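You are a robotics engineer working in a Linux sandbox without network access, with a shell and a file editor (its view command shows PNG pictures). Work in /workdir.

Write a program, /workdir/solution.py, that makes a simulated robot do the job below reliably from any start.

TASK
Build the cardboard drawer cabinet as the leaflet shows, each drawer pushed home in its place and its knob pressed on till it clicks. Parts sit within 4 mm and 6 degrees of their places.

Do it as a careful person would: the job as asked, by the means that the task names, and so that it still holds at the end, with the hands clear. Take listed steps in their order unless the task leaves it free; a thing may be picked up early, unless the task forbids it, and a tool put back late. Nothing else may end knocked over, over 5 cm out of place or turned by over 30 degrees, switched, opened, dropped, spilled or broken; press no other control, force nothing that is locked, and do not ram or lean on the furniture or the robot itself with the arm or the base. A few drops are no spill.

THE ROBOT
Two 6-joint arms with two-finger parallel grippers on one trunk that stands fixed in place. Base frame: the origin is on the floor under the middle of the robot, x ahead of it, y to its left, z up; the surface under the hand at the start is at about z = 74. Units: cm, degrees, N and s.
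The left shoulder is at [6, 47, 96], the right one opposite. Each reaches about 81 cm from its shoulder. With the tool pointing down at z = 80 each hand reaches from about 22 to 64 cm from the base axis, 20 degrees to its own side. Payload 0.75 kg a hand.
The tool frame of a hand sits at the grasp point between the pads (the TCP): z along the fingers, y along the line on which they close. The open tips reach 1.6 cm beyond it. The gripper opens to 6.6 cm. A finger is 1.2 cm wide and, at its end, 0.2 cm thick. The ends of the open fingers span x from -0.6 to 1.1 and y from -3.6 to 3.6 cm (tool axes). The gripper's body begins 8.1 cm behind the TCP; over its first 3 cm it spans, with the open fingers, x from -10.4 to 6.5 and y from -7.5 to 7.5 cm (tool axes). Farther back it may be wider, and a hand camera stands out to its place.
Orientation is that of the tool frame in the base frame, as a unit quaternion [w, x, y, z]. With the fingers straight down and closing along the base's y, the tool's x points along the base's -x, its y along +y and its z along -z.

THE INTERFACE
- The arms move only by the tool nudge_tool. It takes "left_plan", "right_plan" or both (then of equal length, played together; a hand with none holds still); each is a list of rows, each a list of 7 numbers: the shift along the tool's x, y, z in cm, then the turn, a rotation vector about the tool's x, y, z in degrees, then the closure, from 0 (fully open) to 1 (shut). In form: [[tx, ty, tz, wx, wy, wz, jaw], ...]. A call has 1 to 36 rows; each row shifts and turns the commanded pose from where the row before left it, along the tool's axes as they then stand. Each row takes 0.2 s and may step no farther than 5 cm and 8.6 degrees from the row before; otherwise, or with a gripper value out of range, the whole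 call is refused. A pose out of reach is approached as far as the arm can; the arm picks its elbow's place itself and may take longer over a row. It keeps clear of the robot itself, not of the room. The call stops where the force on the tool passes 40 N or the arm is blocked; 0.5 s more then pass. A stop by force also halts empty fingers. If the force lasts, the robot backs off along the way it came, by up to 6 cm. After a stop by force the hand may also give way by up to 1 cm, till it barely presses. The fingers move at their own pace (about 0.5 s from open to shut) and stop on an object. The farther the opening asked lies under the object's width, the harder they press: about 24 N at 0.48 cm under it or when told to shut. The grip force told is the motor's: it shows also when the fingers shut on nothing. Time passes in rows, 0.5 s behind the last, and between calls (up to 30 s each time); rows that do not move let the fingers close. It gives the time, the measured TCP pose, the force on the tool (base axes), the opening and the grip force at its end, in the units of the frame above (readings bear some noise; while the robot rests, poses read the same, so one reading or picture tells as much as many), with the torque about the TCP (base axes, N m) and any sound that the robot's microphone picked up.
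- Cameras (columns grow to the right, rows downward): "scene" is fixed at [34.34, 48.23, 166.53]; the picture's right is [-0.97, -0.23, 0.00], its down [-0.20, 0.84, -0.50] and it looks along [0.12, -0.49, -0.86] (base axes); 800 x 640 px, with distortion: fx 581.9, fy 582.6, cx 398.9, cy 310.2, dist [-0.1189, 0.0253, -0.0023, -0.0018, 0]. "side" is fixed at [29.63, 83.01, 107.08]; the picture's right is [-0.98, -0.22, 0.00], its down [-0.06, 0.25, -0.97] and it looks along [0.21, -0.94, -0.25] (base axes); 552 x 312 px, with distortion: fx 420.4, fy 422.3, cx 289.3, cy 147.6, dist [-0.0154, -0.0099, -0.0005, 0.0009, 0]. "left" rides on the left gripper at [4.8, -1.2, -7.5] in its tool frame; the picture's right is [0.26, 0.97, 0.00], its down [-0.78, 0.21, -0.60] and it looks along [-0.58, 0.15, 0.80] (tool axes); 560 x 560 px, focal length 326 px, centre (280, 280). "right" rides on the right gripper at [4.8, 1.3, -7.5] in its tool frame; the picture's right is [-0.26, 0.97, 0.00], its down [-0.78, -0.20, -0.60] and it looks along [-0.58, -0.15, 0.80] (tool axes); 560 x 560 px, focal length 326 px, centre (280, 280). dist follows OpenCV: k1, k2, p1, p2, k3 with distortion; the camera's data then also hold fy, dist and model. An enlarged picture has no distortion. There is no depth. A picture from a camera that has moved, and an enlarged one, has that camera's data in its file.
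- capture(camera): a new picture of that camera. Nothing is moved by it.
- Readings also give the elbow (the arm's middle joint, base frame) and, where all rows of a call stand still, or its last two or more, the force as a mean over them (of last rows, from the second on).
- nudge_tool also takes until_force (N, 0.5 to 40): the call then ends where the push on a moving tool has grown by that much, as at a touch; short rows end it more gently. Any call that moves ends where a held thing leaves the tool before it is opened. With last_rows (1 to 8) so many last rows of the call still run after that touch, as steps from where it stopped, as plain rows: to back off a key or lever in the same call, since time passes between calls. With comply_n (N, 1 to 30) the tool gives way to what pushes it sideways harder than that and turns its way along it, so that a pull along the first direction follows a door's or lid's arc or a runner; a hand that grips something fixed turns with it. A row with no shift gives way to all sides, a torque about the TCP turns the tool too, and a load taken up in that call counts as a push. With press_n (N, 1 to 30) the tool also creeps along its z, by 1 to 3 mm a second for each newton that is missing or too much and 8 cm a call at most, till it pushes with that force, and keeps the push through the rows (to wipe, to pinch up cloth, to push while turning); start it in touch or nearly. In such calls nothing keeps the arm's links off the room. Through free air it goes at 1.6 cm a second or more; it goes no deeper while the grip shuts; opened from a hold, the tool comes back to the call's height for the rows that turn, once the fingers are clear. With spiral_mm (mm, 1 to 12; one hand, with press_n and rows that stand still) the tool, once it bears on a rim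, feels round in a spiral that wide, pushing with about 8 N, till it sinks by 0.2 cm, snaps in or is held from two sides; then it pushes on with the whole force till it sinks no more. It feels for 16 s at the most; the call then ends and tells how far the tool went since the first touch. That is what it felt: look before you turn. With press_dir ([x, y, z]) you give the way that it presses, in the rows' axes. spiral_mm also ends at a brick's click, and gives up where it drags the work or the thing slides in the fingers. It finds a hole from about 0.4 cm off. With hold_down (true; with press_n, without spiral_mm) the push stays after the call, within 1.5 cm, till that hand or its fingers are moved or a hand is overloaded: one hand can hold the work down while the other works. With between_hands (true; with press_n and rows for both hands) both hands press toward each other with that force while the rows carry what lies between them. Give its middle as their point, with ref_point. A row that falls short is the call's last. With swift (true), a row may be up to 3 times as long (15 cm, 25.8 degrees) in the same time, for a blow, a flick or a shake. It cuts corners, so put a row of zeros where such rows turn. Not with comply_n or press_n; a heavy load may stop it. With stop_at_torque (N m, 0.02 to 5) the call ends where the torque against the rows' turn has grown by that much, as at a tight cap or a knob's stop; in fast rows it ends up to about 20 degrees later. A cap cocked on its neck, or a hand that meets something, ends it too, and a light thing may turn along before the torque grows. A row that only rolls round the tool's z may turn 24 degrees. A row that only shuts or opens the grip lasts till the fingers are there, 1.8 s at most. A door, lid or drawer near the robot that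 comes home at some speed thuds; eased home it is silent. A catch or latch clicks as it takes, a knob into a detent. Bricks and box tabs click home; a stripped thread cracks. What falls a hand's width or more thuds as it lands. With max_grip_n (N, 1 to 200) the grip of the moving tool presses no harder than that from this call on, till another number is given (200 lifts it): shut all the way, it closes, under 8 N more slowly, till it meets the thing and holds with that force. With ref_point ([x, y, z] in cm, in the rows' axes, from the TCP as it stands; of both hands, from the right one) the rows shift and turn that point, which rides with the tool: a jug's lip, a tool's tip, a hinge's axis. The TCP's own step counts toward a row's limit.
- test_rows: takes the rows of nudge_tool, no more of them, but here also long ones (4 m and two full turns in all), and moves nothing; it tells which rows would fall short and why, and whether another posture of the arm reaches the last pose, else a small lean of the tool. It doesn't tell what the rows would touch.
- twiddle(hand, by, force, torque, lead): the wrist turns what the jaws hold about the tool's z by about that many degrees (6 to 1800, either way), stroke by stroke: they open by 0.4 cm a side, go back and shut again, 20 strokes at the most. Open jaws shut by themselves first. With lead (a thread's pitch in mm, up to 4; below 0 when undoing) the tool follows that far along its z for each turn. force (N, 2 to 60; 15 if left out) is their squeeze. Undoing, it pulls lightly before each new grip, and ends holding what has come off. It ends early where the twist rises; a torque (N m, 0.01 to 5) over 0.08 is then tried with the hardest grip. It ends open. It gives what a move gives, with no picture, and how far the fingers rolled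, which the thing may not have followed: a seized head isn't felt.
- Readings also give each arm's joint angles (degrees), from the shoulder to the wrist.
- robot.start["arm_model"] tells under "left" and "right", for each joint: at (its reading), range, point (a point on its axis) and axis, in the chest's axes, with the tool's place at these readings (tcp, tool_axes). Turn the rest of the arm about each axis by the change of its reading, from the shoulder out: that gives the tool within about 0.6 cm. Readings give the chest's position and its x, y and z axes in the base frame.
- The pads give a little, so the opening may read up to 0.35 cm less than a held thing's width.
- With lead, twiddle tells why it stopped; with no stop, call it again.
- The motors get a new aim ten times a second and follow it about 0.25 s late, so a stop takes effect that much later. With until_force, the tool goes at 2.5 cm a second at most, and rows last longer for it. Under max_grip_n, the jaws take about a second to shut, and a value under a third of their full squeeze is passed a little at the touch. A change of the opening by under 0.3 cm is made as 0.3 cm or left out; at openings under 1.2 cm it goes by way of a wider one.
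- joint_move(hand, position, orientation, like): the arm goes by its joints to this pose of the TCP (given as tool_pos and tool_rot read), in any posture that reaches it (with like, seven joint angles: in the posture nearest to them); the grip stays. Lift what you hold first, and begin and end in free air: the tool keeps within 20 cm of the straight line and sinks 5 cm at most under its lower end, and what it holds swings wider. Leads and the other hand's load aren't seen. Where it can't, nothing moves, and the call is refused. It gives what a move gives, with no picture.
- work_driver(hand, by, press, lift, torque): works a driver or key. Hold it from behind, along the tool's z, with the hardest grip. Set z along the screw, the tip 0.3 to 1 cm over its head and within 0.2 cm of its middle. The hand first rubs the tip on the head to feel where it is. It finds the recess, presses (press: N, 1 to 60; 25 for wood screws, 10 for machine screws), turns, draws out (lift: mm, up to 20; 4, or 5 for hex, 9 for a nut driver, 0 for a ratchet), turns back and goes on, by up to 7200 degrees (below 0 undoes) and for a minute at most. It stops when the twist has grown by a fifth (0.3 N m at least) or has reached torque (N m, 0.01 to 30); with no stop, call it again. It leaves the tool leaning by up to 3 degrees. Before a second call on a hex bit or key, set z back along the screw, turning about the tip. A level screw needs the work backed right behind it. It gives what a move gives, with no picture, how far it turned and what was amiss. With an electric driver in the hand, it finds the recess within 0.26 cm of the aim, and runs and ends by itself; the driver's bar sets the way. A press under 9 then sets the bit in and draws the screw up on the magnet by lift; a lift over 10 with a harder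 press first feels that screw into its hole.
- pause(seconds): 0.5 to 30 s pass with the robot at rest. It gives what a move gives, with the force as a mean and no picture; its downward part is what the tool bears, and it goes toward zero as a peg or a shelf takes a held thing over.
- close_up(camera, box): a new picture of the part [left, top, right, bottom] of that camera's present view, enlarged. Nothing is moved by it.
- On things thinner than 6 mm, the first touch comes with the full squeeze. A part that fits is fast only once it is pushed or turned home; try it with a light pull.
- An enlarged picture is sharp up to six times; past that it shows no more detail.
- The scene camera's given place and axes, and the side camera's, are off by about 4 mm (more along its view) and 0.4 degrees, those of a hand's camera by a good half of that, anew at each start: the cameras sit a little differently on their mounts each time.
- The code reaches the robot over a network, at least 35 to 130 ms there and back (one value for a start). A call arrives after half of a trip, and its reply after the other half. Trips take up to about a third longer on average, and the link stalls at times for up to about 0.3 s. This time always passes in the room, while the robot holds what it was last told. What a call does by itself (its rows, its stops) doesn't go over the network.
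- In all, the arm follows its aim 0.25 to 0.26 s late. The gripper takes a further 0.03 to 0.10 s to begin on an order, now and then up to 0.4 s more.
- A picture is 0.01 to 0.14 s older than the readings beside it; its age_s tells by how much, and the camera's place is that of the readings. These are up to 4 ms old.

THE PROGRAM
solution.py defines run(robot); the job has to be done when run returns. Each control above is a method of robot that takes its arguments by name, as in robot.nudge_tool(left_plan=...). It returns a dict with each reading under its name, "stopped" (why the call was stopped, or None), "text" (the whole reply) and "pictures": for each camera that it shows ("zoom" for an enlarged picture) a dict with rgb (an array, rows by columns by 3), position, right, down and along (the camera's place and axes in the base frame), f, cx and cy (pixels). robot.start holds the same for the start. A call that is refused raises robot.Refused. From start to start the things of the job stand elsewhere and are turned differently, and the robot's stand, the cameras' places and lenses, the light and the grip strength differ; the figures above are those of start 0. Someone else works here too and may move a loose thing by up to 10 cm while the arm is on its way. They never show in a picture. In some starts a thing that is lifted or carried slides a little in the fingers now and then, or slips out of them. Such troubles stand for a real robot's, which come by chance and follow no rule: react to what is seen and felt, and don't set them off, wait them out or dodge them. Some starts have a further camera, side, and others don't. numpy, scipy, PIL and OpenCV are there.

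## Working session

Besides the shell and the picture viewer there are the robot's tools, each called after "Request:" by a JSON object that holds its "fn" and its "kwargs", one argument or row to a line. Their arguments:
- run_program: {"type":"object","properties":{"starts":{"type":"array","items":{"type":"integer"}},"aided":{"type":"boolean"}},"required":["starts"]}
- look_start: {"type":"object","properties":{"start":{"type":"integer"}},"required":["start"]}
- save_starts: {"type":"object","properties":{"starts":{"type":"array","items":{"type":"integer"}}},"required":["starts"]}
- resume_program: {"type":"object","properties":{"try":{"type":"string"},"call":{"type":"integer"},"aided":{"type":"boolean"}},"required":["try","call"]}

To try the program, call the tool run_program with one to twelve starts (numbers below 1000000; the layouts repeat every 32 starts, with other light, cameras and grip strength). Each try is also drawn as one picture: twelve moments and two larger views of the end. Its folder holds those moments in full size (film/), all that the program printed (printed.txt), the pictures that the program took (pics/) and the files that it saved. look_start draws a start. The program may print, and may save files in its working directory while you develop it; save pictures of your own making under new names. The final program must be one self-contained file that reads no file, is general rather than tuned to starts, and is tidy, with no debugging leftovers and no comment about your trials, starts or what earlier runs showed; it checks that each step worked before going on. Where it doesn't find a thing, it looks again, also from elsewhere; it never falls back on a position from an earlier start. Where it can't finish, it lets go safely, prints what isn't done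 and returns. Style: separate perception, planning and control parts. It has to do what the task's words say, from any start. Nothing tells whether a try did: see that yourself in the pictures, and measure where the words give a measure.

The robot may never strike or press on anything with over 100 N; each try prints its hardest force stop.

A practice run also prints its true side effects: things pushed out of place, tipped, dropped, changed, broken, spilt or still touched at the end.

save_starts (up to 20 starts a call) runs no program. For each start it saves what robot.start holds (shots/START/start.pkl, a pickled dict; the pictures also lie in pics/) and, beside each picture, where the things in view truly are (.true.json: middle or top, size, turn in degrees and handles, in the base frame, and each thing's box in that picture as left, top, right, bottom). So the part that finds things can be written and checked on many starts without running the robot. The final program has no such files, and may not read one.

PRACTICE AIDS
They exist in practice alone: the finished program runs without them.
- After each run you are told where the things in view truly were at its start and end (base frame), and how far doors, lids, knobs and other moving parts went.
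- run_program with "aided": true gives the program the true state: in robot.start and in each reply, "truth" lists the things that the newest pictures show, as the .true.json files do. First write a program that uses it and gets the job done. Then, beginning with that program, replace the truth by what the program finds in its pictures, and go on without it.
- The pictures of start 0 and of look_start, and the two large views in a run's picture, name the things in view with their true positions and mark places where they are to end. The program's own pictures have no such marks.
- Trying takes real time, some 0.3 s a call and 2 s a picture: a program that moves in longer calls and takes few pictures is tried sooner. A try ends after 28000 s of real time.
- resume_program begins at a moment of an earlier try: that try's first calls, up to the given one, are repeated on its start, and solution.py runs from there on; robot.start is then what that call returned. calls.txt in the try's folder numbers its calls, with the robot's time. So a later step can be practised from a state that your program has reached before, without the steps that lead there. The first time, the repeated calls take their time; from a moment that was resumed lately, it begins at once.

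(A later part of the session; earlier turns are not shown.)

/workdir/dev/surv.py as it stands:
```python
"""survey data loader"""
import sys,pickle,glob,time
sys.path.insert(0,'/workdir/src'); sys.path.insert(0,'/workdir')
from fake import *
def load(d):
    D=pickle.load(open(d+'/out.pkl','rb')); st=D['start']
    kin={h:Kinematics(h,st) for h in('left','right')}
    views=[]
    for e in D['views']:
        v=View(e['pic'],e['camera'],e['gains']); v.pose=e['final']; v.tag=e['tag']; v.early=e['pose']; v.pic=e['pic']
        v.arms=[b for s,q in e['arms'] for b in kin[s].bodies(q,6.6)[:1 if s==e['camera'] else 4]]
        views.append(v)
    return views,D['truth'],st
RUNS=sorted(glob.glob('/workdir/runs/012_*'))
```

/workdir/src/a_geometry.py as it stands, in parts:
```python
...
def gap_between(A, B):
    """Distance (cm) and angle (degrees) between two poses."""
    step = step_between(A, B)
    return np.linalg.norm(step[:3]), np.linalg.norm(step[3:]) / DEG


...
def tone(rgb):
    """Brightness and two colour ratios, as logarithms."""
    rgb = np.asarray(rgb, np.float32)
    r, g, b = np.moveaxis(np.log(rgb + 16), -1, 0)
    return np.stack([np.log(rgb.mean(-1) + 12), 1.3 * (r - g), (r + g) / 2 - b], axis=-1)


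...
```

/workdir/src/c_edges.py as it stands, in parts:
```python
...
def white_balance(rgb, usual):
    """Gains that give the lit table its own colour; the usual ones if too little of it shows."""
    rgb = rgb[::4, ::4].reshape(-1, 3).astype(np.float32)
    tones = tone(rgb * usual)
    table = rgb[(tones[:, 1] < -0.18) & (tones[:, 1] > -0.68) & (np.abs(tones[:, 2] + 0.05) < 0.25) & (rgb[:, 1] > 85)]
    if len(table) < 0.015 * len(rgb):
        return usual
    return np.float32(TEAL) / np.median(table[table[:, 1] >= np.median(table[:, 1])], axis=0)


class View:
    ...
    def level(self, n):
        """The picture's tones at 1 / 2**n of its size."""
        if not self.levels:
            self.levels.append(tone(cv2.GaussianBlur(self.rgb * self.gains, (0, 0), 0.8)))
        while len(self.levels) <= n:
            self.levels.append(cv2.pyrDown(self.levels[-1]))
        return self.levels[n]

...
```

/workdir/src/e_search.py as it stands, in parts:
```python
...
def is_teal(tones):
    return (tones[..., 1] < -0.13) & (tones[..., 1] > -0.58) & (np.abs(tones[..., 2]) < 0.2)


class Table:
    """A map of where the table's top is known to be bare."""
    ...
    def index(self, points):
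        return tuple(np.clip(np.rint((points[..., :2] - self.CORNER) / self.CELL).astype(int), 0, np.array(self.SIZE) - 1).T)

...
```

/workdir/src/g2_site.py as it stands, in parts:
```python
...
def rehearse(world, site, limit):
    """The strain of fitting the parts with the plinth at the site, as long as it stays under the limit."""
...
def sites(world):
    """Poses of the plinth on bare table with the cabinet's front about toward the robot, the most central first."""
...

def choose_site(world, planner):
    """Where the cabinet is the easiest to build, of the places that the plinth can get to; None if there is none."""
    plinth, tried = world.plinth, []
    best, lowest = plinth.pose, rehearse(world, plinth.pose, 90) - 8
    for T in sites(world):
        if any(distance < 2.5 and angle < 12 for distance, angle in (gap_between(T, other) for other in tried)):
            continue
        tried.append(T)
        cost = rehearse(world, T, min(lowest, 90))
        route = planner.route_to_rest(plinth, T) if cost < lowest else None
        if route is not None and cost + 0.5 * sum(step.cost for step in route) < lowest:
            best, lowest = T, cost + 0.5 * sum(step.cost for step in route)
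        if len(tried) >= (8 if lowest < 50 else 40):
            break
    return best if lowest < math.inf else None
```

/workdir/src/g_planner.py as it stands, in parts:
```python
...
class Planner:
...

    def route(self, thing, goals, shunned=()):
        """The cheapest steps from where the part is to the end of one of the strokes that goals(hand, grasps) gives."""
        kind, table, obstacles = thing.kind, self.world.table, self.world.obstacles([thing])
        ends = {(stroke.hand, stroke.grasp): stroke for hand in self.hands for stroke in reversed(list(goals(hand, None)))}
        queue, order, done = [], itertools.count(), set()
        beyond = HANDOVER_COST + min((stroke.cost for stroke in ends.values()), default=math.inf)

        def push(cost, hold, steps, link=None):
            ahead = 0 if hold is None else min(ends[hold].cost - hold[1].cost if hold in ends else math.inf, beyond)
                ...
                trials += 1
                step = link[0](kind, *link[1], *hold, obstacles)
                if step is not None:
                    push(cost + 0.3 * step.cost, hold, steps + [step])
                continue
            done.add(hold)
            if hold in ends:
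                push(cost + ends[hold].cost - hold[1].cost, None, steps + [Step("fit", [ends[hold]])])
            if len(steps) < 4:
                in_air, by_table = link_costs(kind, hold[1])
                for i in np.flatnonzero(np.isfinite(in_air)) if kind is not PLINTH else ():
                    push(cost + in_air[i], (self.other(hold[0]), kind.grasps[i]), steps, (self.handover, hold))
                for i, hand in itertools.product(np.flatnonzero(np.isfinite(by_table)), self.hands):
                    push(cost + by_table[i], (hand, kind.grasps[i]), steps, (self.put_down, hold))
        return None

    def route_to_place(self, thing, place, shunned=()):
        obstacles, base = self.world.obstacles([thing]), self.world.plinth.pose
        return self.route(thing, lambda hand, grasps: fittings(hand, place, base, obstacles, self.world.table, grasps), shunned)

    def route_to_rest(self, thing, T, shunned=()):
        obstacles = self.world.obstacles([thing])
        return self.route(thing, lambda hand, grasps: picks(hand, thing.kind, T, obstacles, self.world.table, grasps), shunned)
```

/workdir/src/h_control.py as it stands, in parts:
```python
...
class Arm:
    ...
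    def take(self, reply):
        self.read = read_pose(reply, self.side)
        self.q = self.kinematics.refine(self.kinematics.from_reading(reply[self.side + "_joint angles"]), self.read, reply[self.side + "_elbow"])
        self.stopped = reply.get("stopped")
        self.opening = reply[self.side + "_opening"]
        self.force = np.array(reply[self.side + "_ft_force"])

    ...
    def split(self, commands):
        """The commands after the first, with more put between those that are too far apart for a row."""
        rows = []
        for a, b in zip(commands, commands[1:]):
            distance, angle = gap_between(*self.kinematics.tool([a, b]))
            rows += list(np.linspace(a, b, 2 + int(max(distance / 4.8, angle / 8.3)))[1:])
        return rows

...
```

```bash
            waiting = [thing for thing in world.loose() if thing is not world.plinth and self.nearer_hand(thing.middle) is hand]
            while waiting:
                spot = np.mean([thing.middle for thing in waiting if np.linalg.norm(thing.middle - waiting[0].middle) < 17], axis=0)
                waiting = [thing for thing in waiting[1:] if np.linalg.norm(thing.middle - spot) > 12]
                views += self.visit(spot)
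            self.motion.park(hand)
        for view in tiles:
            view.pose = world.cameras[view.camera].pose
        world.table = Table()
        world.table.take(tiles + views)
        eyes.look_for(world.missing(), tiles + views, WORK_AREA)
        for kind in world.missing():
            if kind is not KNOB:
                self.hunt(kind)

    def clear_view(self):
        for hand in self.world.hands.values():
            self.motion.park(hand)

    def nearer_hand(self, point):
        return self.world.hands["left" if point[1] > 0 else "right"]

    def calibrate(self, hand):
        """Looks at the plinth from three sides."""
        plinth, views = self.world.plinth, []
        toward = heading(hand.arm.kinematics.shoulder - plinth.middle)
        for distance, azimuths, elevations in ((26, (-20, 0, 20), (50, 60)), (19, (50, 70), (45, 60)), (22, (-50, -70), (45, 60))):
            angles = self.planner.viewpoint(hand, plinth.middle, distance, [toward + a for a in azimuths], elevations)
            if angles is not None:
                self.motion.go(hand, angles)
                views.append(self.eyes.shoot(hand.side))
                self.review(views[-1], [plinth])
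        return views

    def visit(self, spot):
        """The view (if there is one) of a spot from an empty hand; what is known to lie there is checked."""
        first = self.nearer_hand(spot)
        for hand in (first, self.planner.other(first)):
            angles = self.planner.viewpoint(hand, spot, 27, elevations=(50, 65, 80)) if hand.load is None else None
            if angles is not None:
                self.motion.go(hand, angles, FULL_OPENING)
                view = self.eyes.shoot(hand.side)
                self.review(view, self.around(spot, 18))
                return [view]
        return []

    def around(self, point, radius):
        """The loose parts near a point, the nearest first."""
        gaps = {thing: np.linalg.norm(thing.middle - point) - 0.5 * thing.shape.radius for thing in self.world.loose()}
        return sorted((thing for thing in gaps if gaps[thing] < radius), key=gaps.get)

    def review(self, view, things):
        """Checks resting parts in a view and counts how often in a row each was not there."""
        for thing in things if view is not None else ():
            sight = self.eyes.check_widely(view, thing, shifting_leeway(thing))
            thing.misses = 0 if sight.found else thing.misses + sight.in_view

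    def hunt(self, kind):
        """Searches for a missing part: first near where it was last seen, from afar and then with the hands' cameras."""
        world, eyes = self.world, self.eyes
        wanted, near = world.missing().count(kind), world.last_seen.get(kind)

        def found(views, area):
            eyes.look_for([kind] * (wanted if kind is KNOB else 1), views, area)
            return world.missing().count(kind) < wanted

        self.clear_view()
        for area in [WORK_AREA] if near is None else [np.clip(near[:2] + [[-16], [16]], *WORK_AREA), WORK_AREA]:
            tiles = eyes.overview(["scene"], area)
            for thing in world.loose():
                self.review(max(tiles, key=lambda view: view.shows(thing), default=None), [thing])
            if found(tiles, area):
                return
        spots = [np.array([x, y, TRAY_TOP + 1]) for x in (30, 45, 60) for y in range(-52, 50, 16)]
        for spot in sorted(spots, key=lambda spot: np.linalg.norm(spot - (spots[9] if near is None else near))):
            views = self.visit(spot)
            if views and found(views + tiles, np.clip(spot[:2] + [[-14], [14]], *WORK_AREA)):
                return
        raise Setback(f"the {kind.name} is nowhere to be seen")
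EOF
cat > src/k_skills.py <<'EOF'
from j_scout import *  # dev

# =============================================================================
# Control, part 4: picking, handing over, putting down and fitting, by sight
# =============================================================================

SHIFT_TOLERANCE, TURN_TOLERANCE = 0.33, 4.5


class Skills:
    def __init__(self, world, eyes, planner, motion, scout):
        self.world, self.eyes, self.planner, self.motion, self.scout = world, eyes, planner, motion, scout

    def check_load(self, hand, view):
        thing = hand.load
        return view is not None and self.eyes.check_widely(view, thing, grip_doubt(thing, 0.5, 9, 2)).found

    def study_load(self, hand):
        """Measures how the part now lies in the fingers, and makes sure that it is there."""
        thing = hand.load
        thing.loosen(grip_doubt(thing, 0.08, 1.0, 0.4))
        for camera in (hand.side, *self.eyes.fixed):
            if self.check_load(hand, self.eyes.shoot(camera, apply(thing.pose, thing.shape.vertices))):
                return
        if hand.slack < 0.1:
            self.world.forget(thing)
        raise Setback(f"the {thing.kind.name} is not to be seen in the {hand.side} hand")

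    def close_on(self, hand, thing, grasp):
        """Shuts the fingers; returns the part's pose in them, or raises if they meet something else."""
        self.motion.grip(hand, 0.0, max_grip_n=grasp.squeeze)
        if not grasp.width - 0.42 < hand.arm.opening < grasp.width + 0.3:
            met = hand.arm.opening
            self.motion.grip(hand, max(grasp.opening, min(met + 0.8, FULL_OPENING)))
            self.back_off(hand)
            raise Setback(f"the {hand.side} hand shut to {met:.1f} cm on the {thing.kind.name}")
        off = step_between(hand.pose, thing.pose @ grasp.pose)
        return moved(np.eye(4), off * [1, 0, 1, 0, 1, 0]) @ inverse(grasp.pose)

    def attach(self, hand, thing, grasp, local):
        thing.reset(hand, local, np.zeros((6, 6)))
        thing.loosen(grip_doubt(thing, 0.12, 1.5))
        hand.load, hand.grasp = thing, grasp
        hand.slack = max(hand.arm.opening - 0.9, 0.4 * hand.arm.opening)
        hand.arm.friction.upset()

    def let_go(self, hand):
        hand.load = None
        self.motion.grip(hand, hand.grasp.opening)
        hand.arm.friction.upset()

    def back_off(self, hand, distance=HOVER):
        self.motion.glide(hand, hand.pose @ shift(z=-distance), free=False)

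    def pick(self, thing, stroke):
        hand, grasp, world = stroke.hand, stroke.grasp, self.world
        self.motion.go(hand, stroke.angles[0], grasp.opening)
        for distance in (2.5, 0.0):
            view = self.eyes.shoot(hand.side)
            self.scout.review(view, [thing] + [other for other in self.scout.around(thing.middle, 9) if other is not thing][:4])
            if thing.misses:
                raise Setback(f"the {thing.kind.name} is not where it was")
            shifted, turned = gap_between(stroke.part @ grasp.pose, thing.pose @ grasp.pose)
            stroke = next(picks(hand, thing.kind, thing.pose, world.obstacles([thing]), world.table, [grasp]), None)
            if stroke is None or shifted > 1.5 or turned > 15:
                raise Setback(f"the {thing.kind.name} lies otherwise than it seemed")
            self.motion.reach(hand, thing.pose @ grasp.pose @ shift(z=-distance))
        self.attach(hand, thing, grasp, self.close_on(hand, thing, grasp))
        self.motion.glide(hand, lifted(hand.pose, (0, 0, stroke.lift + 0.5 * (thing is world.plinth))), pace=0.25)
        self.study_load(hand)

    def tell_direction(self, hand):
        """Shows a part that may be the wrong way round to the scene camera."""
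        thing = hand.load
        angles = self.planner.showing(hand, "scene")
        if angles is not None:
            self.motion.go(hand, angles)
            self.study_load(hand)
            self.check_load(hand, self.eyes.shoot("scene", apply(thing.pose, thing.shape.vertices)))

    def hand_over(self, thing, giving, taking):
        giver, taker, grasp = giving.hand, taking.hand, taking.grasp
        self.motion.go(giver, giving.angles[1])
        self.study_load(giver)
        waiting = taker.arm.kinematics.nearest(thing.pose @ grasp.pose @ shift(z=-HOVER - 1), taking.angles[0])
        if not np.isfinite(strain(taker, waiting)):
            raise Setback(f"the {thing.kind.name} has moved in the fingers")
        self.motion.go(taker, waiting, grasp.opening)
        for distance in (3.0, 0.0):
            if not self.check_load(giver, self.eyes.shoot(taker.side)):
                raise Setback(f"the {taker.side} hand does not see the {thing.kind.name}")
            self.motion.reach(taker, thing.pose @ grasp.pose @ shift(z=-distance))
        self.attach(taker, thing, grasp, self.close_on(taker, thing, grasp))
        self.let_go(giver)
        self.back_off(giver, HOVER + 1)
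        self.motion.park(giver)
        self.study_load(taker)

    def put_down(self, thing, stroke):
        hand = stroke.hand
        self.motion.go(hand, stroke.angles[2])
        self.study_load(hand)
        self.check_load(hand, self.eyes.shoot("scene", apply(thing.pose, thing.shape.vertices)))
        T = stroke.part @ inverse(thing.local)
        self.motion.reach(hand, lifted(T, (0, 0, 1.2)), within=0.12)
        self.motion.glide(hand, lifted(T, (0, 0, -0.25)), pace=0.1, free=False)
        self.let_go(hand)
        thing.reset(None, stroke.part, resting_doubt(thing.kind, stroke.part, 0.4, 2.5, 0.02, 0.1))
        self.back_off(hand)
        self.scout.review(self.eyes.shoot(hand.side), [thing])

    def views_of_work(self, hand, thing, cameras):
        """Yields new views of a part and the cabinet, with the cabinet's pose measured in each."""
        plinth, seen = self.world.plinth, False
        points = np.concatenate([apply(other.pose, other.shape.vertices) for other in (thing, plinth)])
        for camera in cameras:
            view = self.eyes.shoot(camera, points)
            if view is not None:
                self.scout.review(view, [plinth])
                seen |= not plinth.misses
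                yield view
        plinth.misses *= not seen
        if not seen and plinth.misses > 1:
            raise Setback("the cabinet is not where it was")

    def compare(self, hand, cameras):
        """Measures the held part and the cabinet in the same pictures."""
        thing = hand.load
        thing.loosen(grip_doubt(thing, 0.04, 0.5, 0.2))
        if not any([self.check_load(hand, view) for view in self.views_of_work(hand, thing, cameras)]):
            self.study_load(hand)

    def line_up(self, thing, place, stroke):
        """Brings the part before its place; returns the stroke for the way that it really lies in the fingers."""
        hand, world = stroke.hand, self.world
        for _ in range(3):
            self.motion.go(hand, stroke.angles[0])
            thing.loosen(grip_doubt(thing, 0.08, 1.0, 0.4))
            self.compare(hand, [hand.side, *self.eyes.fixed])
            held = replace(hand.grasp, pose=inverse(thing.local))
            strokes = list(itertools.islice(fittings(hand, place, world.plinth.pose, world.obstacles([thing]), world.table, [held]), 4))
            if not strokes:
                break
            stroke = min(strokes, key=lambda stroke: stroke.cost + 3 * np.abs(stroke.angles[0] - hand.angles).max())
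            distance, angle = gap_between(hand.pose, hand.arm.kinematics.tool(stroke.angles[0]))
            if distance < 2.5 and angle < 12:
                return stroke
        raise Setback(f"the {thing.kind.name} does not go in as it is held")

    def fit(self, thing, place, stroke):
        stroke = self.line_up(thing, place, stroke)
        hand, plinth = stroke.hand, self.world.plinth
        _, look, gate, release = np.array(stroke.entry)
        way = unit(release - gate)
        ahead = apply(stroke.part, thing.kind.points) @ way
        front = thing.kind.points[ahead > ahead.max() - 0.5].mean(0)

        def target(point):
            return plinth.pose @ pose(point) @ stroke.part @ inverse(thing.local)

        for _ in range(3):
            self.motion.reach(hand, target(look), apply(thing.local, front), 0.15)
            self.compare(hand, [hand.side, *self.eyes.fixed])
            self.motion.reach(hand, target(gate), apply(thing.local, front))
            self.compare(hand, [hand.side])
            self.motion.reach(hand, target(gate), apply(thing.local, front))
            self.motion.glide(hand, target(release + 0.15 * way * (way[2] < -0.5)), pace=0.12, free=False)
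            plinth.loosen(resting_doubt(PLINTH, plinth.pose, 0.1, 0.5, 0, 0))
            thing.loosen(grip_doubt(thing, 0.12, 2.5, 1.0))
            self.compare(hand, [hand.side, "scene"])
            left = apply(inverse(pose(release) @ stroke.part) @ inverse(plinth.pose) @ thing.pose, thing.kind.points) - thing.kind.points
            if np.abs(left @ stroke.part[:3, :3].T @ way).max() < 0.45:
                break
            self.motion.glide(hand, lifted(hand.pose, plinth.pose[:3, :3] @ (gate - release)), pace=0.15, free=False)
        else:
            raise Setback(f"the {thing.kind.name} does not go in")
        thing.detach(plinth, carried(spread(0.2, 2.5), pose(-thing.shape.middle)))
        self.let_go(hand)
        self.back_off(hand)
        self.inspect(hand, thing, place, stroke.part)

    def inspect(self, hand, thing, place, T):
        """Measures a part that was let go in the cabinet. It counts as built if it lies at T."""
        plinth, middle = self.world.plinth, pose(thing.shape.middle)
        plinth.loosen(resting_doubt(PLINTH, plinth.pose, 0.1, 0.5, 0, 0))
        leeway = carried(spread(0.7, 8), inverse(middle))
        seen = [self.eyes.check_widely(view, thing, leeway).found for view in self.views_of_work(hand, thing, [hand.side, *self.eyes.fixed])]
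        distance, angle = gap_between(T @ middle, thing.local @ middle)
        if not any(seen) or distance > SHIFT_TOLERANCE + 0.2 * (thing.kind is BACK) or angle > TURN_TOLERANCE:
            thing.detach(None, leeway / 9)
            thing.misses = 0 if any(seen) else 2
            raise Setback(f"the {place.name} does not sit in its place")
        thing.reset(plinth, T, np.zeros((6, 6)))
        thing.place = place
        self.world.rebuild()
EOF
cat > src/l_job.py <<'EOF'
from k_skills import *  # dev

# =============================================================================
# The job
# =============================================================================

ATTEMPTS = 10


class Job:
    def __init__(self, robot):
        self.robot = robot
        world = self.world = World({side: Arm(robot, side) for side in ("left", "right")}, robot.start)
        world.table = Table()
        self.eyes, self.planner = Eyes(robot, world), Planner(world)
        self.motion = Motion(world, self.planner)
        self.scout = Scout(world, self.eyes, self.planner, self.motion)
        self.skills = Skills(world, self.eyes, self.planner, self.motion, self.scout)
        self.shunned = []

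    def persist(self, task, *arguments):
        """Tries a task again after each setback."""
        for attempt in range(ATTEMPTS):
            try:
                self.refind()
                return task(*arguments)
            except Setback as setback:
                print(f"Setback: {setback}")
                if attempt == ATTEMPTS - 1:
                    raise

    def refind(self):
        """Takes another look at parts that were not where they were believed to be, and forgets those that are gone."""
        for thing in self.world.loose():
            if thing.misses:
                self.scout.visit(thing.middle)
            if thing.misses > 1 and thing is not self.world.plinth:
                self.world.forget(thing)

    def carry(self, thing, plan):
        """Follows the route that plan() gives, planned anew after each step, up to its last stroke, which it returns."""
        for _ in range(8):
            route = plan()
            if route is None:
                raise Setback(f"there is no way to move the {thing.kind.name}")
            action, strokes = route[0].action, route[0].strokes
            for hand in self.world.hands.values():
                if hand.load is None and hand is not strokes[0].hand:
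                    self.motion.park(hand)
            if action == "fit":
                return strokes[0]
            self.shunned.append(strokes[-1].grasp)
            if action == "pick":
                self.skills.pick(thing, *strokes)
                if not thing.certain:
                    self.skills.tell_direction(strokes[0].hand)
            elif action == "hand over":
                self.skills.hand_over(thing, *strokes)
            else:
                self.skills.put_down(thing, strokes[0])
            self.shunned.pop()
        raise Setback(f"the {thing.kind.name} gets nowhere")

    def set_plinth(self):
        plinth = self.world.plinth
        site = choose_site(self.world, self.planner)
        if site is None:
            raise Setback("there is no room to build in")
        if not plinth.loose or gap_between(site, plinth.pose)[0] > 1e-3:
            self.skills.put_down(plinth, self.carry(plinth, lambda: self.planner.route_to_rest(plinth, site, self.shunned)))

    def part_for(self, place):
        """The part that is in a hand already, else the nearest one that can be brought to the place."""
        world = self.world
        for hand in world.hands.values():
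            if hand.load is not None and hand.load.kind is place.kind:
                return hand.load
        if not world.loose(place.kind):
            self.scout.hunt(place.kind)
        parts = sorted(world.loose(place.kind), key=lambda thing: np.linalg.norm(thing.middle - world.plinth.middle))
        return next((thing for thing in parts[:-1] if self.planner.route_to_place(thing, place, self.shunned)), parts[-1])

    def fill(self, place):
        thing = self.part_for(place)
        self.skills.fit(thing, place, self.carry(thing, lambda: self.planner.route_to_place(thing, place, self.shunned)))

    def open_places(self):
        done = [thing.place for thing in self.world.built()]
        return [place for place in LEAFLET if place not in done]

    def prepare(self):
        self.scout.survey(self.robot.start)
        self.persist(self.set_plinth)

    def build(self):
        while places := self.open_places():
            self.persist(self.fill, places[0])
        self.scout.clear_view()


def run(robot):
    job = Job(robot)
    job.prepare()
    job.build()
EOF
python - <<'EOF'
def sub(f,a,b,n=1):
    s=open(f).read(); assert a in s,(f,a); open(f,'w').write(s.replace(a,b,n))
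sub('/workdir/src/d_belief.py','self.certain, self.turned_in = True, None','self.certain, self.turned_in, self.misses = True, None, 0')
s=open('/workdir/src/e_search.py').read()
a=s.index('    def take(self'); b=s.index('    def index')
s=s[:a]+'''    def take(self, views):
        """Marks what the views show of the table's own colour."""
        for view in views:
            points = apply(inverse(view.pose), np.pad(self.cells, ((0, 0), (0, 0), (0, 1)), constant_values=TABLE_TOP))
            pixels = view.project(points).astype(np.float32)
            seen = is_teal(cv2.remap(view.level(0), pixels, None, cv2.INTER_LINEAR)) & view.inside(pixels) & (points[..., 2] > 5)
            self.bare |= ndimage.binary_opening(seen, iterations=2)
        self.right = min(self.right, self.cells[0, self.bare.sum(0) > 20, 1].min(initial=0))

'''+s[b:]
open('/workdir/src/e_search.py','w').write(s)
sub('/workdir/src/c_edges.py','''

def hidden(''','''
    def shows(self, thing):
        """The share of a thing's corners that lie within the picture."""
        seen = apply(inverse(self.pose) @ thing.pose, thing.shape.vertices)
        return np.mean(self.inside(self.project(seen)) & (seen[:, 2] > 2))


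def hidden(''')
sub('/workdir/src/e2_eyes.py','''        """A new view from the camera; with points, enlarged round them. None if they are out of its sight."""
        world = self.world
        if points is None:''','''        """A new view from the camera. A fixed one's is enlarged round the points, and None if they are out of its sight."""
        world = self.world
        if camera in world.hands:''')
sub('/workdir/dev/fake.py',"    for c in st['pictures']: w.table.take(View(st['pictures'][c],c),w.cameras[c].pose)","    w.table.take([View(st['pictures'][c],c) for c in st['pictures']])")
EOF
cat > dev/hooks.py <<'EOF'
"""development only: logging, overlays, checkpoints"""
import sys,pickle,time,os,traceback,builtins
sys.path.insert(0,'/workdir/src'); sys.path.insert(0,'/workdir/dev')
import numpy as np, cv2
np.set_printoptions(linewidth=200,suppress=True,precision=2)
LOG=None
S={'n':0,'truth':None,'t':0,'calls':0}
def log(*a):
    print(*a,file=LOG or sys.stdout,flush=True)
def overlay(M,view,items,name,scale=1.3):
    im=np.clip(view.rgb*view.gains,0,255)[:,:,::-1]; im=(255*(im/255.)**.7).astype(np.uint8)
    scale=scale if view.size[0]<700 else 1
    im=cv2.resize(im,None,fx=scale,fy=scale,interpolation=cv2.INTER_CUBIC)
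    for k,(o,col) in enumerate(items):
        for p in (o+.5)*scale-.5: cv2.circle(im,(int(p[0]*16),int(p[1]*16)),12,col,-1,cv2.LINE_AA,4)
    cv2.imwrite(name,im,[cv2.IMWRITE_JPEG_QUALITY,88])
def registry(M,robot):
    R={'robot':robot}
    for k in [M.PLINTH,M.DECK,M.ROOF,M.KNOB,M.WALL,M.BACK,*M.DRAWERS.values()]:
        R[k.name]=k; R[k.name+'/shape']=k.shape
    for p in M.LEAFLET: R['place/'+p.name]=p
    return R
def save(M,robot,obj,name):
    ids={id(v):k for k,v in registry(M,robot).items()}
    class P(pickle.Pickler):
        def persistent_id(s,o): return ids.get(id(o))
        def reducer_override(s,o):
            if isinstance(o,M.View):
                d=dict(o.__dict__); d['levels']=[]; d.pop('pic',None); d.pop('items',None)
                if not S.get('images'): d['rgb']=None
                return object.__new__,(M.View,),d
            return NotImplemented
    with open(name,'wb') as f: P(f).dump(obj)
def load(M,robot,name):
    R=registry(M,robot)
    class U(pickle.Unpickler):
        def persistent_load(s,k): return R[k]
    with open(name,'rb') as f: return U(f).load()
def describe(route):
    if route is None: return 'NONE'
    def g(s):
        T=s.hand.arm.kinematics.tool(s.angles[1]); return '%s w%.2f tilt%d c%.1f%s'%(s.hand.side[0],s.grasp.width,np.degrees(np.arccos(-T[2,2])),s.cost,'F' if s.angles[1,4]<0 else '')
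    return ' | '.join(st.action+' '+','.join(g(s) for s in st.strokes)+(str(st.strokes[0].part[:3,3].round()) if st.action in('hand over','put down') else '') for st in route)
def truth_report(M):
    tr=S['truth'] or []; pl=[t for t in tr if 'plinth' in t['name']]
    if not pl: return
    B=M.flat_pose(*pl[0]['centre'][:2],74,pl[0]['yaw']); out=[]
    for t in tr:
        p=M.apply(M.inverse(B),t['centre'])
        if t is not pl[0] and abs(p[0])<11.5 and abs(p[1])<9: out.append('%s%s y%.0f t%.0f'%(t['name'].replace('cabinet ','').replace(' drawer','').split()[-1],p.round(1),(t['yaw']-pl[0]['yaw']+90)%180-90,t['tilt']))
    log('  TRUTH plinth',pl[0]['centre'],pl[0]['yaw'],'; '.join(out))
def install(M,robot):
    global LOG
    LOG=open('log.txt','a'); os.makedirs('o',exist_ok=True); S['truth']=robot.start.get('truth'); S['t0']=time.time()
    shoot,sight,accept,send,settle=M.Eyes.shoot,M.Eyes.sight,M.Eyes.accept,M.Arm.send,M.Arm.settle
    for nm in ('capture','close_up','nudge_tool','pause','twiddle','test_rows','joint_move'):
        def wrap(f):
            def g(**k):
                r=f(**k); S['calls']+=1
                if r.get('pictures'): S['truth']=r.get('truth'); S['pic']=list(r['pictures'].values())[0]
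                return r
            return g
        setattr(robot,nm,wrap(getattr(robot,nm)))
    def shoot2(self,camera,*a,**k):
        v=shoot(self,camera,*a,**k)
        if v is not None: S['n']+=1; v.n=S['n']; v.items=[]; v.pic=S['pic']; overlay(M,v,[],'o/%03d.jpg'%v.n)
        return v
    def sight2(self,view,thing,*a,**k):
        T0,sl=self.world.belief.relative(self.world.cameras[view.camera],thing); D=self.world.belief.doubt(sl)
        t=time.time(); s=sight(self,view,thing,*a,**k); d=M.step_between(T0@M.pose(thing.shape.middle),s.fit.pose@M.pose(thing.shape.middle))
        name=thing.place.name if thing.place else thing.kind.name
        if s.in_view or not thing.loose: log('   #%d %s %s%s%s s%.2f n%d c%.2f'%(view.n,view.camera,name,'(held)' if isinstance(thing.parent,M.Hand) else '',' wide' if a else '',s.fit.support,s.fit.count,s.colour),'ok' if s.found else 'NO' if s.in_view else '--',d[:3],(d[3:]/M.DEG).round(1))
        if s.in_view:
            bl=M.in_the_way(thing.shape,T0,self.blockers(view,thing))
            view.items.append((M.outline_of(view,thing.shape,s.fit.pose,bl,count=1000,spacing=4).pixels,(255,0,255) if s.found else (0,0,255)))
            overlay(M,view,view.items,'o/%03d.jpg'%view.n)
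            if S.get('keep'): pickle.dump(dict(pic=view.pic,camera=view.camera,gains=view.gains,pose=view.pose,solids=[x.__dict__ for x in thing.shape.solids],T=T0,D=D,bl=[([x.__dict__ for x in b.solids],T) for b,T in bl],name=name),open('o/%03d_%s.pkl'%(view.n,name.replace(' ','_')),'wb'))
        return s
    def accept2(self,*a,**k):
        s=accept(self,*a,**k)
        if s>25: log('      surprise %.0f'%s)
        return s
    def send2(self,poses,**k):
        r=send(self,poses,**k); S['t']=r['time_s']
        extra=[l for l in r['text'].split('\n') if l and not l.startswith(('time_s','left_','right_','left joints','right joints','chest'))]
        if r['stopped'] or extra: log('   t=%.0f'%r['time_s'],self.side,'STOP' if r['stopped'] else '',r['stopped'] or '',' | '.join(extra)[:300])
        return r
    def settle2(self,q,point,*a,**k):
        c=S['calls']; m0=np.linalg.norm(M.apply(self.kinematics.tool(q),point)-M.apply(self.kinematics.tool(self.q),point)); m=settle(self,q,point,*a,**k)
        log('    settle %.2f -> %.2f in %d'%(m0,m,S['calls']-c)); return m
    M.Eyes.shoot,M.Eyes.sight,M.Eyes.accept,M.Arm.send,M.Arm.settle=shoot2,sight2,accept2,send2,settle2
    def trace(cls,name,after=None,indent=' '):
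        f=getattr(cls,name,None)
        if f is None: return
        def g(self,*a,**k):
            log('%s%s'%(indent,name),*[x.name if hasattr(x,'name') else x.side if hasattr(x,'side') else x.kind.name if hasattr(x,'kind') else '' for x in a],'t=%.0f call=%d real=%.0f'%(S['t'],S['calls'],time.time()-S['t0']))
            r=f(self,*a,**k)
            if after: after(self,r,*a)
            return r
        setattr(cls,name,g)
    for n in ('pick','hand_over','put_down','fit','tell_direction','push_home','press_on','brace'): trace(M.Skills,n)
    for n in ('hunt','visit','calibrate'): trace(M.Scout,n)
    trace(M.Skills,'close_on',lambda s,r,h,t,g:log('    shut %.2f of %.2f off'%(h.arm.opening,g.width),(r@g.pose)[:3,3]),'  ')
    trace(M.Skills,'inspect',None,'  ')
    route=M.Planner.route
    def route2(self,*a,**k):
        t=time.time(); r=route(self,*a,**k); log('  route',describe(r),'%.1fs'%(time.time()-t)); return r
    M.Planner.route=route2
    adopt=M.Eyes.adopt
    def adopt2(self,kind,T,cov,margin,views):
        log('  found',kind.name,M.apply(T,kind.shape.middle).round(1),'margin %.0f'%margin); return adopt(self,kind,T,cov,margin,views)
    M.Eyes.adopt=adopt2
    init=M.Setback.__init__
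    def init2(self,*a): log('!! SETBACK',*a,'t=%.0f call=%d'%(S['t'],S['calls'])); init(self,*a)
    M.Setback.__init__=init2
    persist=M.Job.persist
    def persist2(self,task,*a):
        name=a[0].name if a and hasattr(a[0],'name') else task.__name__
        if name in S.get('stop',()): raise StopIteration
        log('==',name,'t=%.0f call=%d real=%.0f'%(S['t'],S['calls'],time.time()-S['t0']))
        save(M,robot,(self,S['calls'],S['n']),'ck_%s.pkl'%name.replace(' ','_'))
        try: return persist(self,task,*a)
        finally: truth_report(M)
    M.Job.persist=persist2
    return S
def run(M,robot,resume=None,stop=(),keep=False,then=None):
    install(M,robot); S['stop']=stop; S['keep']=keep
    try:
        if resume:
            job,S['calls'],S['n']=load(M,robot,resume)
            if then: return then(job)
            if 'set_plinth' in resume: job.persist(job.set_plinth)
            job.build()
        else: M.run(robot)
    except StopIteration: pass
    except Exception: log(traceback.format_exc()); print(traceback.format_exc()[-600:])
    log('END t=%.0f calls=%d real=%.0f'%(S['t'],S['calls'],time.time()-S['t0']))
EOF
cat > solution.py <<'EOF'
import sys
sys.path.insert(0,'/workdir/dev'); sys.path.insert(0,'/workdir/src')
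import l_job as M, hooks
def run(robot):
    hooks.run(M,robot,stop=('lower wall 2',))
EOF
cat > dev/site2.py <<'EOF'
from surv import *
from l_job import *
for d in RUNS[int(sys.argv[1])::2]:
    s=int(d.split('start')[1]); w,st=world_of(s)
    views,truth,_=load(d); w.table=Table(); w.table.take(views)
    t=time.time(); P=Planner(w); T=choose_site(w,P)
    print(s,len(sites(w)),None if T is None else (T[:2,3],heading(T[:3,0])%360,rehearse(w,T,99),describe(P.route_to_rest(w.plinth,T))),'%.0fs'%(time.time()-t),flush=True)
EOF
cd dev; export OMP_NUM_THREADS=1 OPENBLAS_NUM_THREADS=1; (python site2.py 0 & python site2.py 1; wait)
```

```text
12 368 (array([50., -3.]), 270.0, np.float64(28.039529509265613), 'pick l w1.49 tilt39 c0.7 | fit l w1.49 tilt39 c1.5') 4s
24 622 (array([48.5, -5.8]), 265.0, np.float64(31.05661516778652), 'pick r w1.49 tilt20 c0.2 | fit r w1.49 tilt20 c0.2') 4s
31 346 (array([54. , -2.2]), 245.0, np.float64(38.68024052630886), 'pick l w1.49 tilt40 c0.8 | fit l w1.49 tilt40 c0.8') 4s
7 369 (array([50., -9.]), 250.0, np.float64(32.4102595703148), 'pick r w1.49 tilt10 c0.0 | fit r w1.49 tilt9 c0.2') 4s
0 518 (array([50., -2.]), 270.0, np.float64(27.688155502038704), 'pick l w1.49 tilt29 c1.0 | put down l w1.49 tilt29 c0.4,l w1.49 tilt0 c0.0[22. -3. 74.] | put down l w1.49 tilt0 c0.0,r w1.49 tilt19 c0.9[22. -3. 74.] | fit r w1.49 tilt19 c0.6') 97s
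14 793 (array([50., -2.]), 270.0, np.float64(27.995990348838614), 'pick r w1.49 tilt29 c0.3 | fit r w1.49 tilt29 c0.5') 4s
3 266 (array([48., -1.]), 270.0, np.float64(28.80421067161607), 'pick l w1.49 tilt40 c1.3 | fit l w1.49 tilt39 c0.9') 6s
5 601 (array([50., -7.]), 270.0, np.float64(34.459249509626225), 'pick r w1.49 tilt0 c0.8 | fit r w1.49 tilt0 c1.1') 4s
```

```bash
cd /workdir/dev; cat > tm.py <<'EOF'
from surv import *
from l_job import *
ims=[]
for d in RUNS:
    s=int(d.split('start')[1]); views,truth,_=load(d); t=Table(); t.take([v for v in views if v.camera!='side'])
    t2=Table(); t2.take([v for v in views if v.camera=='side'])
    im=np.dstack([t.bare*200,t.bare*200,t2.bare*255]).astype(np.uint8); im[::20]|=60; im[:,::20]|=60
    ims.append(im[::-1,::-1])
cv2.imwrite('../v/m.png',np.vstack([np.hstack(ims[i:i+4]) for i in (0,4)]))
EOF
python tm.py
```

```text
(no output)
```

View /workdir/v/m.png

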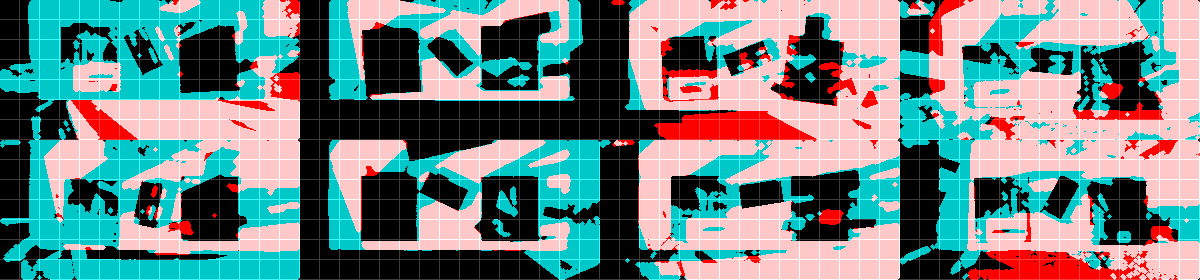

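```bash
cd /workdir/dev; cat > tm2.py <<'EOF'
from surv import *
from l_job import *
ims=[]
for d in (RUNS[0],RUNS[3]):
    views,truth,_=load(d)
    for v in views:
        t=Table(); t.take([v]); print(v.camera,v.tag,v.gains,t.bare[:20].sum())
        im=np.clip(v.rgb*v.gains,0,255).astype(np.uint8)[:,:,::-1].copy(); m=is_teal(v.level(0)); e=cv2.morphologyEx(m.astype(np.uint8),cv2.MORPH_GRADIENT,np.ones((5,5)))>0; im[m]=im[m]//2+np.uint8([0,0,120])
        ims.append(cv2.resize(im,(170,170),interpolation=cv2.INTER_AREA))
while len(ims)%8: ims.append(ims[0]*0)
cv2.imwrite('../v/m.png',np.vstack([np.hstack(ims[i:i+8]) for i in range(0,len(ims),8)]))
EOF
python tm2.py | awk '{printf "%s; ", $0}'
```

```text
scene full [0.87 0.91 0.83] 0; scene tile [1.05 1.04 0.98] 0; scene tile [1.05 1.02 0.97] 0; scene tile [0.97 0.97 0.91] 0; side full [0.54 0.76 0.67] 4494; side tile [0.62 0.87 0.78] 0; side tile [0.63 0.88 0.78] 68; side tile [0.6  0.83 0.74] 1423; left plinth [0.37 0.53 0.47] 0; left plinth [0.41 0.58 0.51] 0; left plinth [0.89 0.91 0.88] 0; left survey [0.37 0.52 0.46] 0; left survey [0.38 0.54 0.47] 0; left roof end [0.59 0.81 0.72] 4032; right plinth [0.95 0.94 0.9 ] 0; right plinth [0.91 0.91 0.87] 0; right plinth [0.96 0.96 0.92] 0; right survey [0.9  0.91 0.86] 0; right survey [0.92 0.98 0.9 ] 0; right survey [0.9  0.92 0.86] 0; right survey [1.08 1.08 1.03] 0; scene full [0.57 0.83 0.81] 4419; scene tile [0.69 1.   0.97] 67; scene tile [0.42 0.63 0.6 ] 58; scene tile [0.86 0.95 1.  ] 0; side full [0.54 0.78 0.74] 4025; side tile [0.71 0.99 0.98] 492; side tile [0.88 0.96 1.04] 0; side tile [0.87 0.94 1.02] 0; left plinth [0.37 0.57 0.54] 0; left plinth [0.39 0.6  0.57] 0; left plinth [0.76 0.86 0.91] 3; left survey [0.41 0.62 0.59] 446; left survey [0.39 0.59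 0.56] 1021; left roof end [0.6  0.89 0.86] 2871; right plinth [0.63 0.87 0.79] 0; right plinth [0.62 0.85 0.78] 1400; right plinth [0.44 0.6  0.54] 0; right survey [0.96 0.99 0.98] 0; right survey [0.79 1.04 0.95] 373; right survey [0.69 0.91 0.83] 0; right survey [0.85 1.14 1.04] 0; 
```

View /workdir/v/m.png

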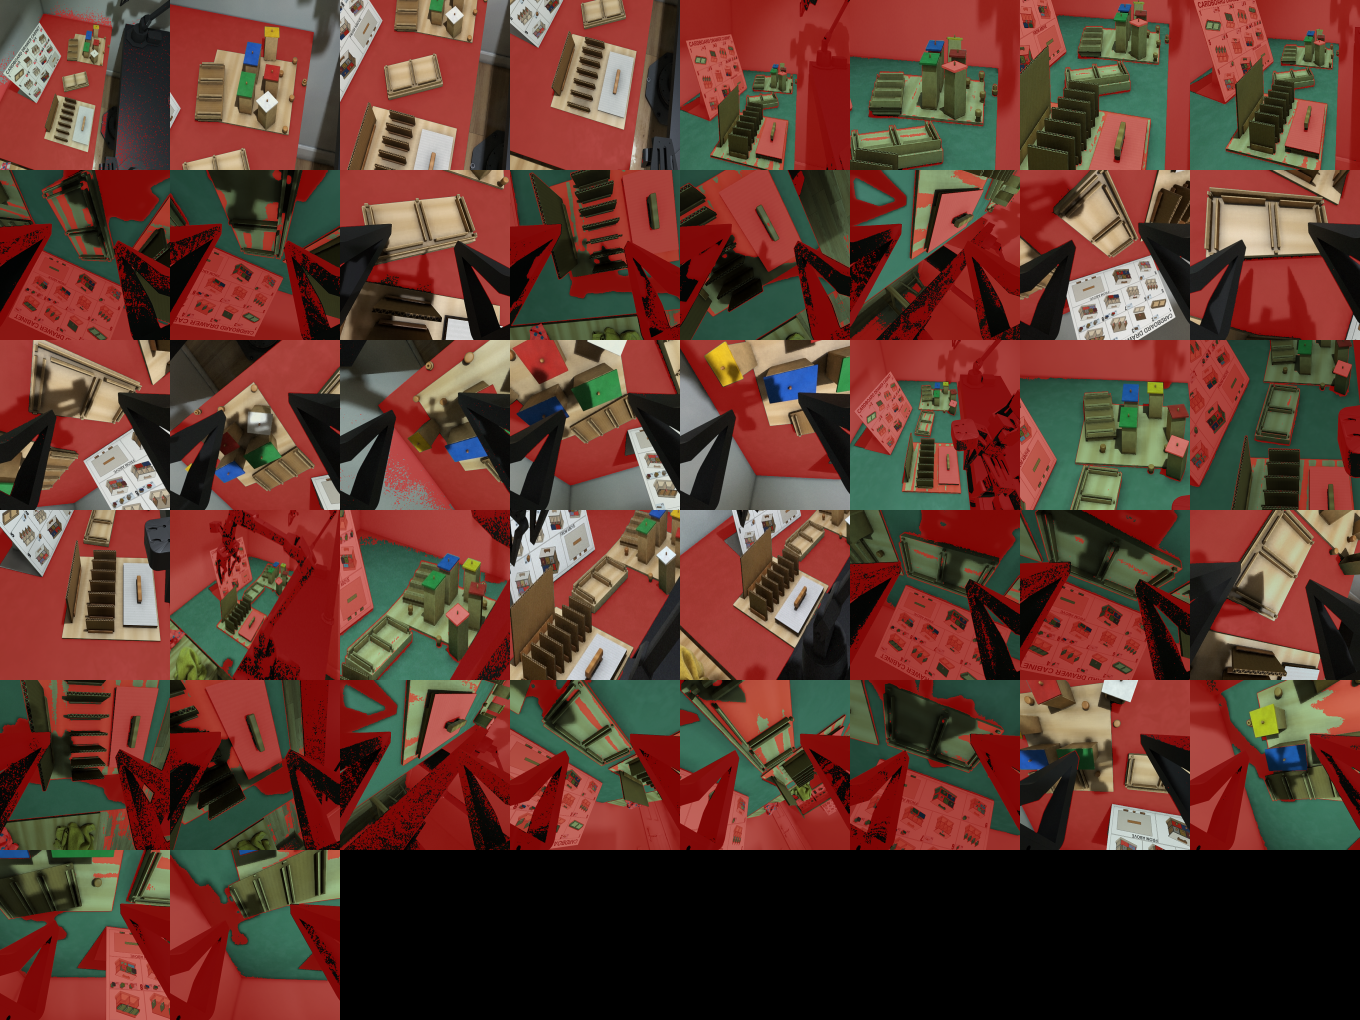

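```bash
cd /workdir/dev; cat > tm3.py <<'EOF'
from surv import *
from l_job import *
for d in RUNS:
    D=pickle.load(open(d+'/out.pkl','rb')); G={}
    for e in D['views']:
        G.setdefault(e['camera'],[]).append(white_balance(e['pic']['rgb'],np.float32([1,1,1])))
    print(d[-8:],'old',D['views'][0]['gains'],end=' ')
    for c,g in G.items():
        g=np.array(g); r=g/g[:,1:2]; print('|',c[:2],np.median(r,0)[[0,2]],'sd %.3f'%r.std(0).max(),'g %.2f-%.2f'%(g[:,1].min(),g[:,1].max()),end=' ')
    print()
EOF
python tm3.py
```

```text
2_start0 old [0.83 0.94 0.89] | sc [1.01 0.94] sd 0.017 g 0.94-1.08 | si [0.97 0.99] sd 0.006 g 0.86-0.95 | le [0.97 0.97] sd 0.004 g 0.80-0.95 | ri [1.01 0.95] sd 0.013 g 0.91-1.12 
_start12 old [0.66 0.74 0.7 ] | sc [1.03 0.96] sd 0.008 g 0.77-0.84 | si [1.05 0.98] sd 0.005 g 0.89-0.95 | le [0.98 1.01] sd 0.007 g 0.86-1.16 | ri [1.01 0.98] sd 0.009 g 0.99-1.12 
_start14 old [0.63 0.75 0.72] | sc [0.98 0.96] sd 0.014 g 0.76-0.98 | si [0.99 0.97] sd 0.014 g 0.69-0.92 | le [1.02 0.97] sd 0.018 g 0.83-1.17 | ri [1.08 0.9 ] sd 0.014 g 0.82-1.00 
_start24 old [0.69 0.87 0.93] | sc [0.92 1.08] sd 0.012 g 0.88-1.11 | si [0.94 1.09] sd 0.009 g 0.86-1.04 | le [0.9  1.08] sd 0.007 g 0.86-1.05 | ri [1.   1.02] sd 0.018 g 0.98-1.31 
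2_start3 old [0.72 0.87 0.88] | sc [0.96 1.01] sd 0.011 g 0.88-0.98 | si [0.98 1.  ] sd 0.005 g 0.96-1.01 | le [0.99 1.01] sd 0.009 g 0.85-0.95 | ri [1.   0.98] sd 0.016 g 0.88-1.15 
_start31 old [0.78 0.86 0.8 ] | sc [1.04 0.92] sd 0.005 g 0.87-0.94 | si [1.02 0.95] sd 0.008 g 0.90-1.07 | le [1.02 0.92] sd 0.007 g 0.98-1.15 | ri [1.01 0.92] sd 0.018 g 0.85-1.17 
2_start5 old [0.78 0.93 0.91] | sc [0.97 0.98] sd 0.008 g 0.92-0.98 | si [0.96 0.97] sd 0.005 g 0.96-1.10 | le [0.96 0.99] sd 0.009 g 0.89-1.05 | ri [0.99 0.96] sd 0.015 g 0.87-1.16 
2_start7 old [0.79 0.93 0.92] | sc [0.98 1.  ] sd 0.010 g 0.93-1.11 | si [1.03 0.98] sd 0.010 g 0.96-1.02 | le [0.97 0.99] sd 0.010 g 0.84-0.93 | ri [0.95 1.01] sd 0.015 g 0.90-1.14 
```

```bash
cd /workdir && cat > dev/ed.py <<'EOF'
def sub(f,a,b,n=1):
    f=f if f.startswith('/') else '/workdir/src/'+f
    s=open(f).read(); assert a in s,(f,a); open(f,'w').write(s.replace(a,b,n))
def cut(f,a,b,new=''):
    f=f if f.startswith('/') else '/workdir/src/'+f
    s=open(f).read(); i=s.index(a); j=len(s) if b is None else s.index(b,i); open(f,'w').write(s[:i]+new+s[j:])
EOF
cd dev; python - <<'EOF'
from ed import *
sub('c_edges.py','tones = tone(rgb * usual)','tones = tone(rgb)')
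sub('g_planner.py','def route(self, thing, goals, shunned=()):','def route(self, thing, goals, shunned=(), most=4):')
sub('g_planner.py','if len(steps) < 4:','if len(steps) < most:')
sub('g_planner.py','''    def route_to_rest(self, thing, T, shunned=()):''','''    def route_to_rest(self, thing, T, shunned=(), most=3):''')
sub('g_planner.py','self.world.table, grasps), shunned)\n','self.world.table, grasps), shunned)\n')
s=open('/workdir/src/g_planner.py').read(); s=s[:s.rindex('shunned)')]+'shunned, most)\n'; open('/workdir/src/g_planner.py','w').write(s)
cut('g2_site.py','def choose_site',None,'''def choose_site(world, planner):
    """Where the cabinet is the easiest to build, of the places that the plinth can get to; None if there is none."""
    plinth, distinct = world.plinth, []
    for T in sites(world):
        if len(distinct) < 40 and not any(distance < 2.5 and angle < 12 for distance, angle in (gap_between(T, other) for other in distinct)):
            distinct.append(T)
    best, lowest = plinth.pose, rehearse(world, plinth.pose, 90) - 8 if plinth.loose else math.inf
    for steps, tried in ((1, 10), (1, 40), (2, 3)):
        for T in distinct[:tried] if lowest > 48 else ():
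            route = planner.route_to_rest(plinth, T, most=steps)
            if route is not None:
                carrying = sum(2 + 0.5 * step.cost for step in route[1:])
                cost = carrying + rehearse(world, T, min(lowest, 90) - carrying)
                best, lowest = (T, cost) if cost < lowest else (best, lowest)
    return best if lowest < math.inf else None
''')
EOF
export OMP_NUM_THREADS=1 OPENBLAS_NUM_THREADS=1; (python site2.py 0 & python site2.py 1; wait); python tm.py
```

```text
12 358 (array([51.9, -4.7]), 221.0, np.float64(47.95358458911), 'pick l w1.49 tilt39 c0.7 | fit l w1.49 tilt39 c0.7') 3s
24 404 (array([48.5, -5.8]), 265.0, np.float64(31.05661516778652), 'pick r w1.49 tilt20 c0.2 | fit r w1.49 tilt20 c0.2') 1s
0 471 (array([50., -2.]), 270.0, np.float64(27.688155502038704), 'pick l w1.49 tilt29 c1.0 | put down l w1.49 tilt29 c0.4,r w1.49 tilt20 c0.2[42. -2. 74.] | fit r w1.49 tilt19 c0.6') 5s
31 346 (array([54. , -2.2]), 245.0, np.float64(38.68024052630886), 'pick l w1.49 tilt40 c0.8 | fit l w1.49 tilt40 c0.8') 2s
14 675 (array([50., -2.]), 270.0, np.float64(27.995990348838614), 'pick r w1.49 tilt29 c0.3 | fit r w1.49 tilt29 c0.5') 5s
7 312 (array([50., -9.]), 250.0, np.float64(32.4102595703148), 'pick r w1.49 tilt10 c0.0 | fit r w1.49 tilt9 c0.2') 5s
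3 217 (array([50., -3.]), 260.0, np.float64(29.1631201419039), 'pick l w1.49 tilt40 c1.3 | fit l w1.49 tilt39 c1.0') 5s
5 540 (array([50., -8.]), 250.0, np.float64(32.55783995862463), 'pick r w1.49 tilt0 c0.8 | fit r w1.49 tilt0 c0.7') 4s
```

View /workdir/v/m.png

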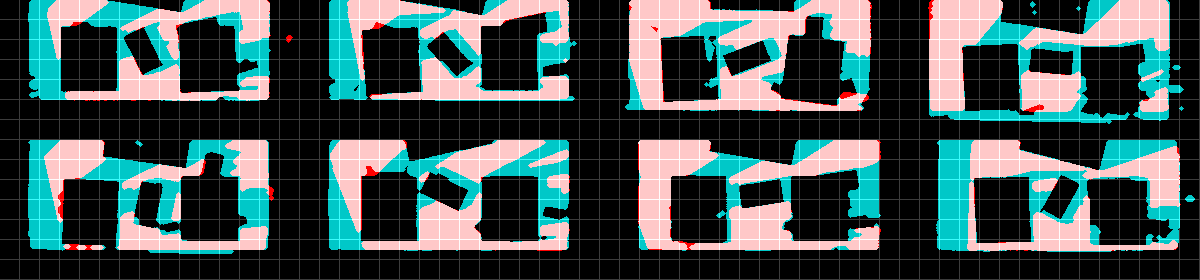

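```bash
cd /workdir/dev; python - <<'EOF'
from ed import *
sub('g2_site.py','for T in distinct[:tried] if lowest > 48 else ():','for T in distinct[:tried] if lowest > enough else ():')
sub('g2_site.py','for steps, tried in ((1, 10), (1, 40), (2, 3)):','for steps, tried, enough in ((1, 10, 0), (1, 40, 42), (2, 3, 42)):')
EOF
```

```text
(no output)
```

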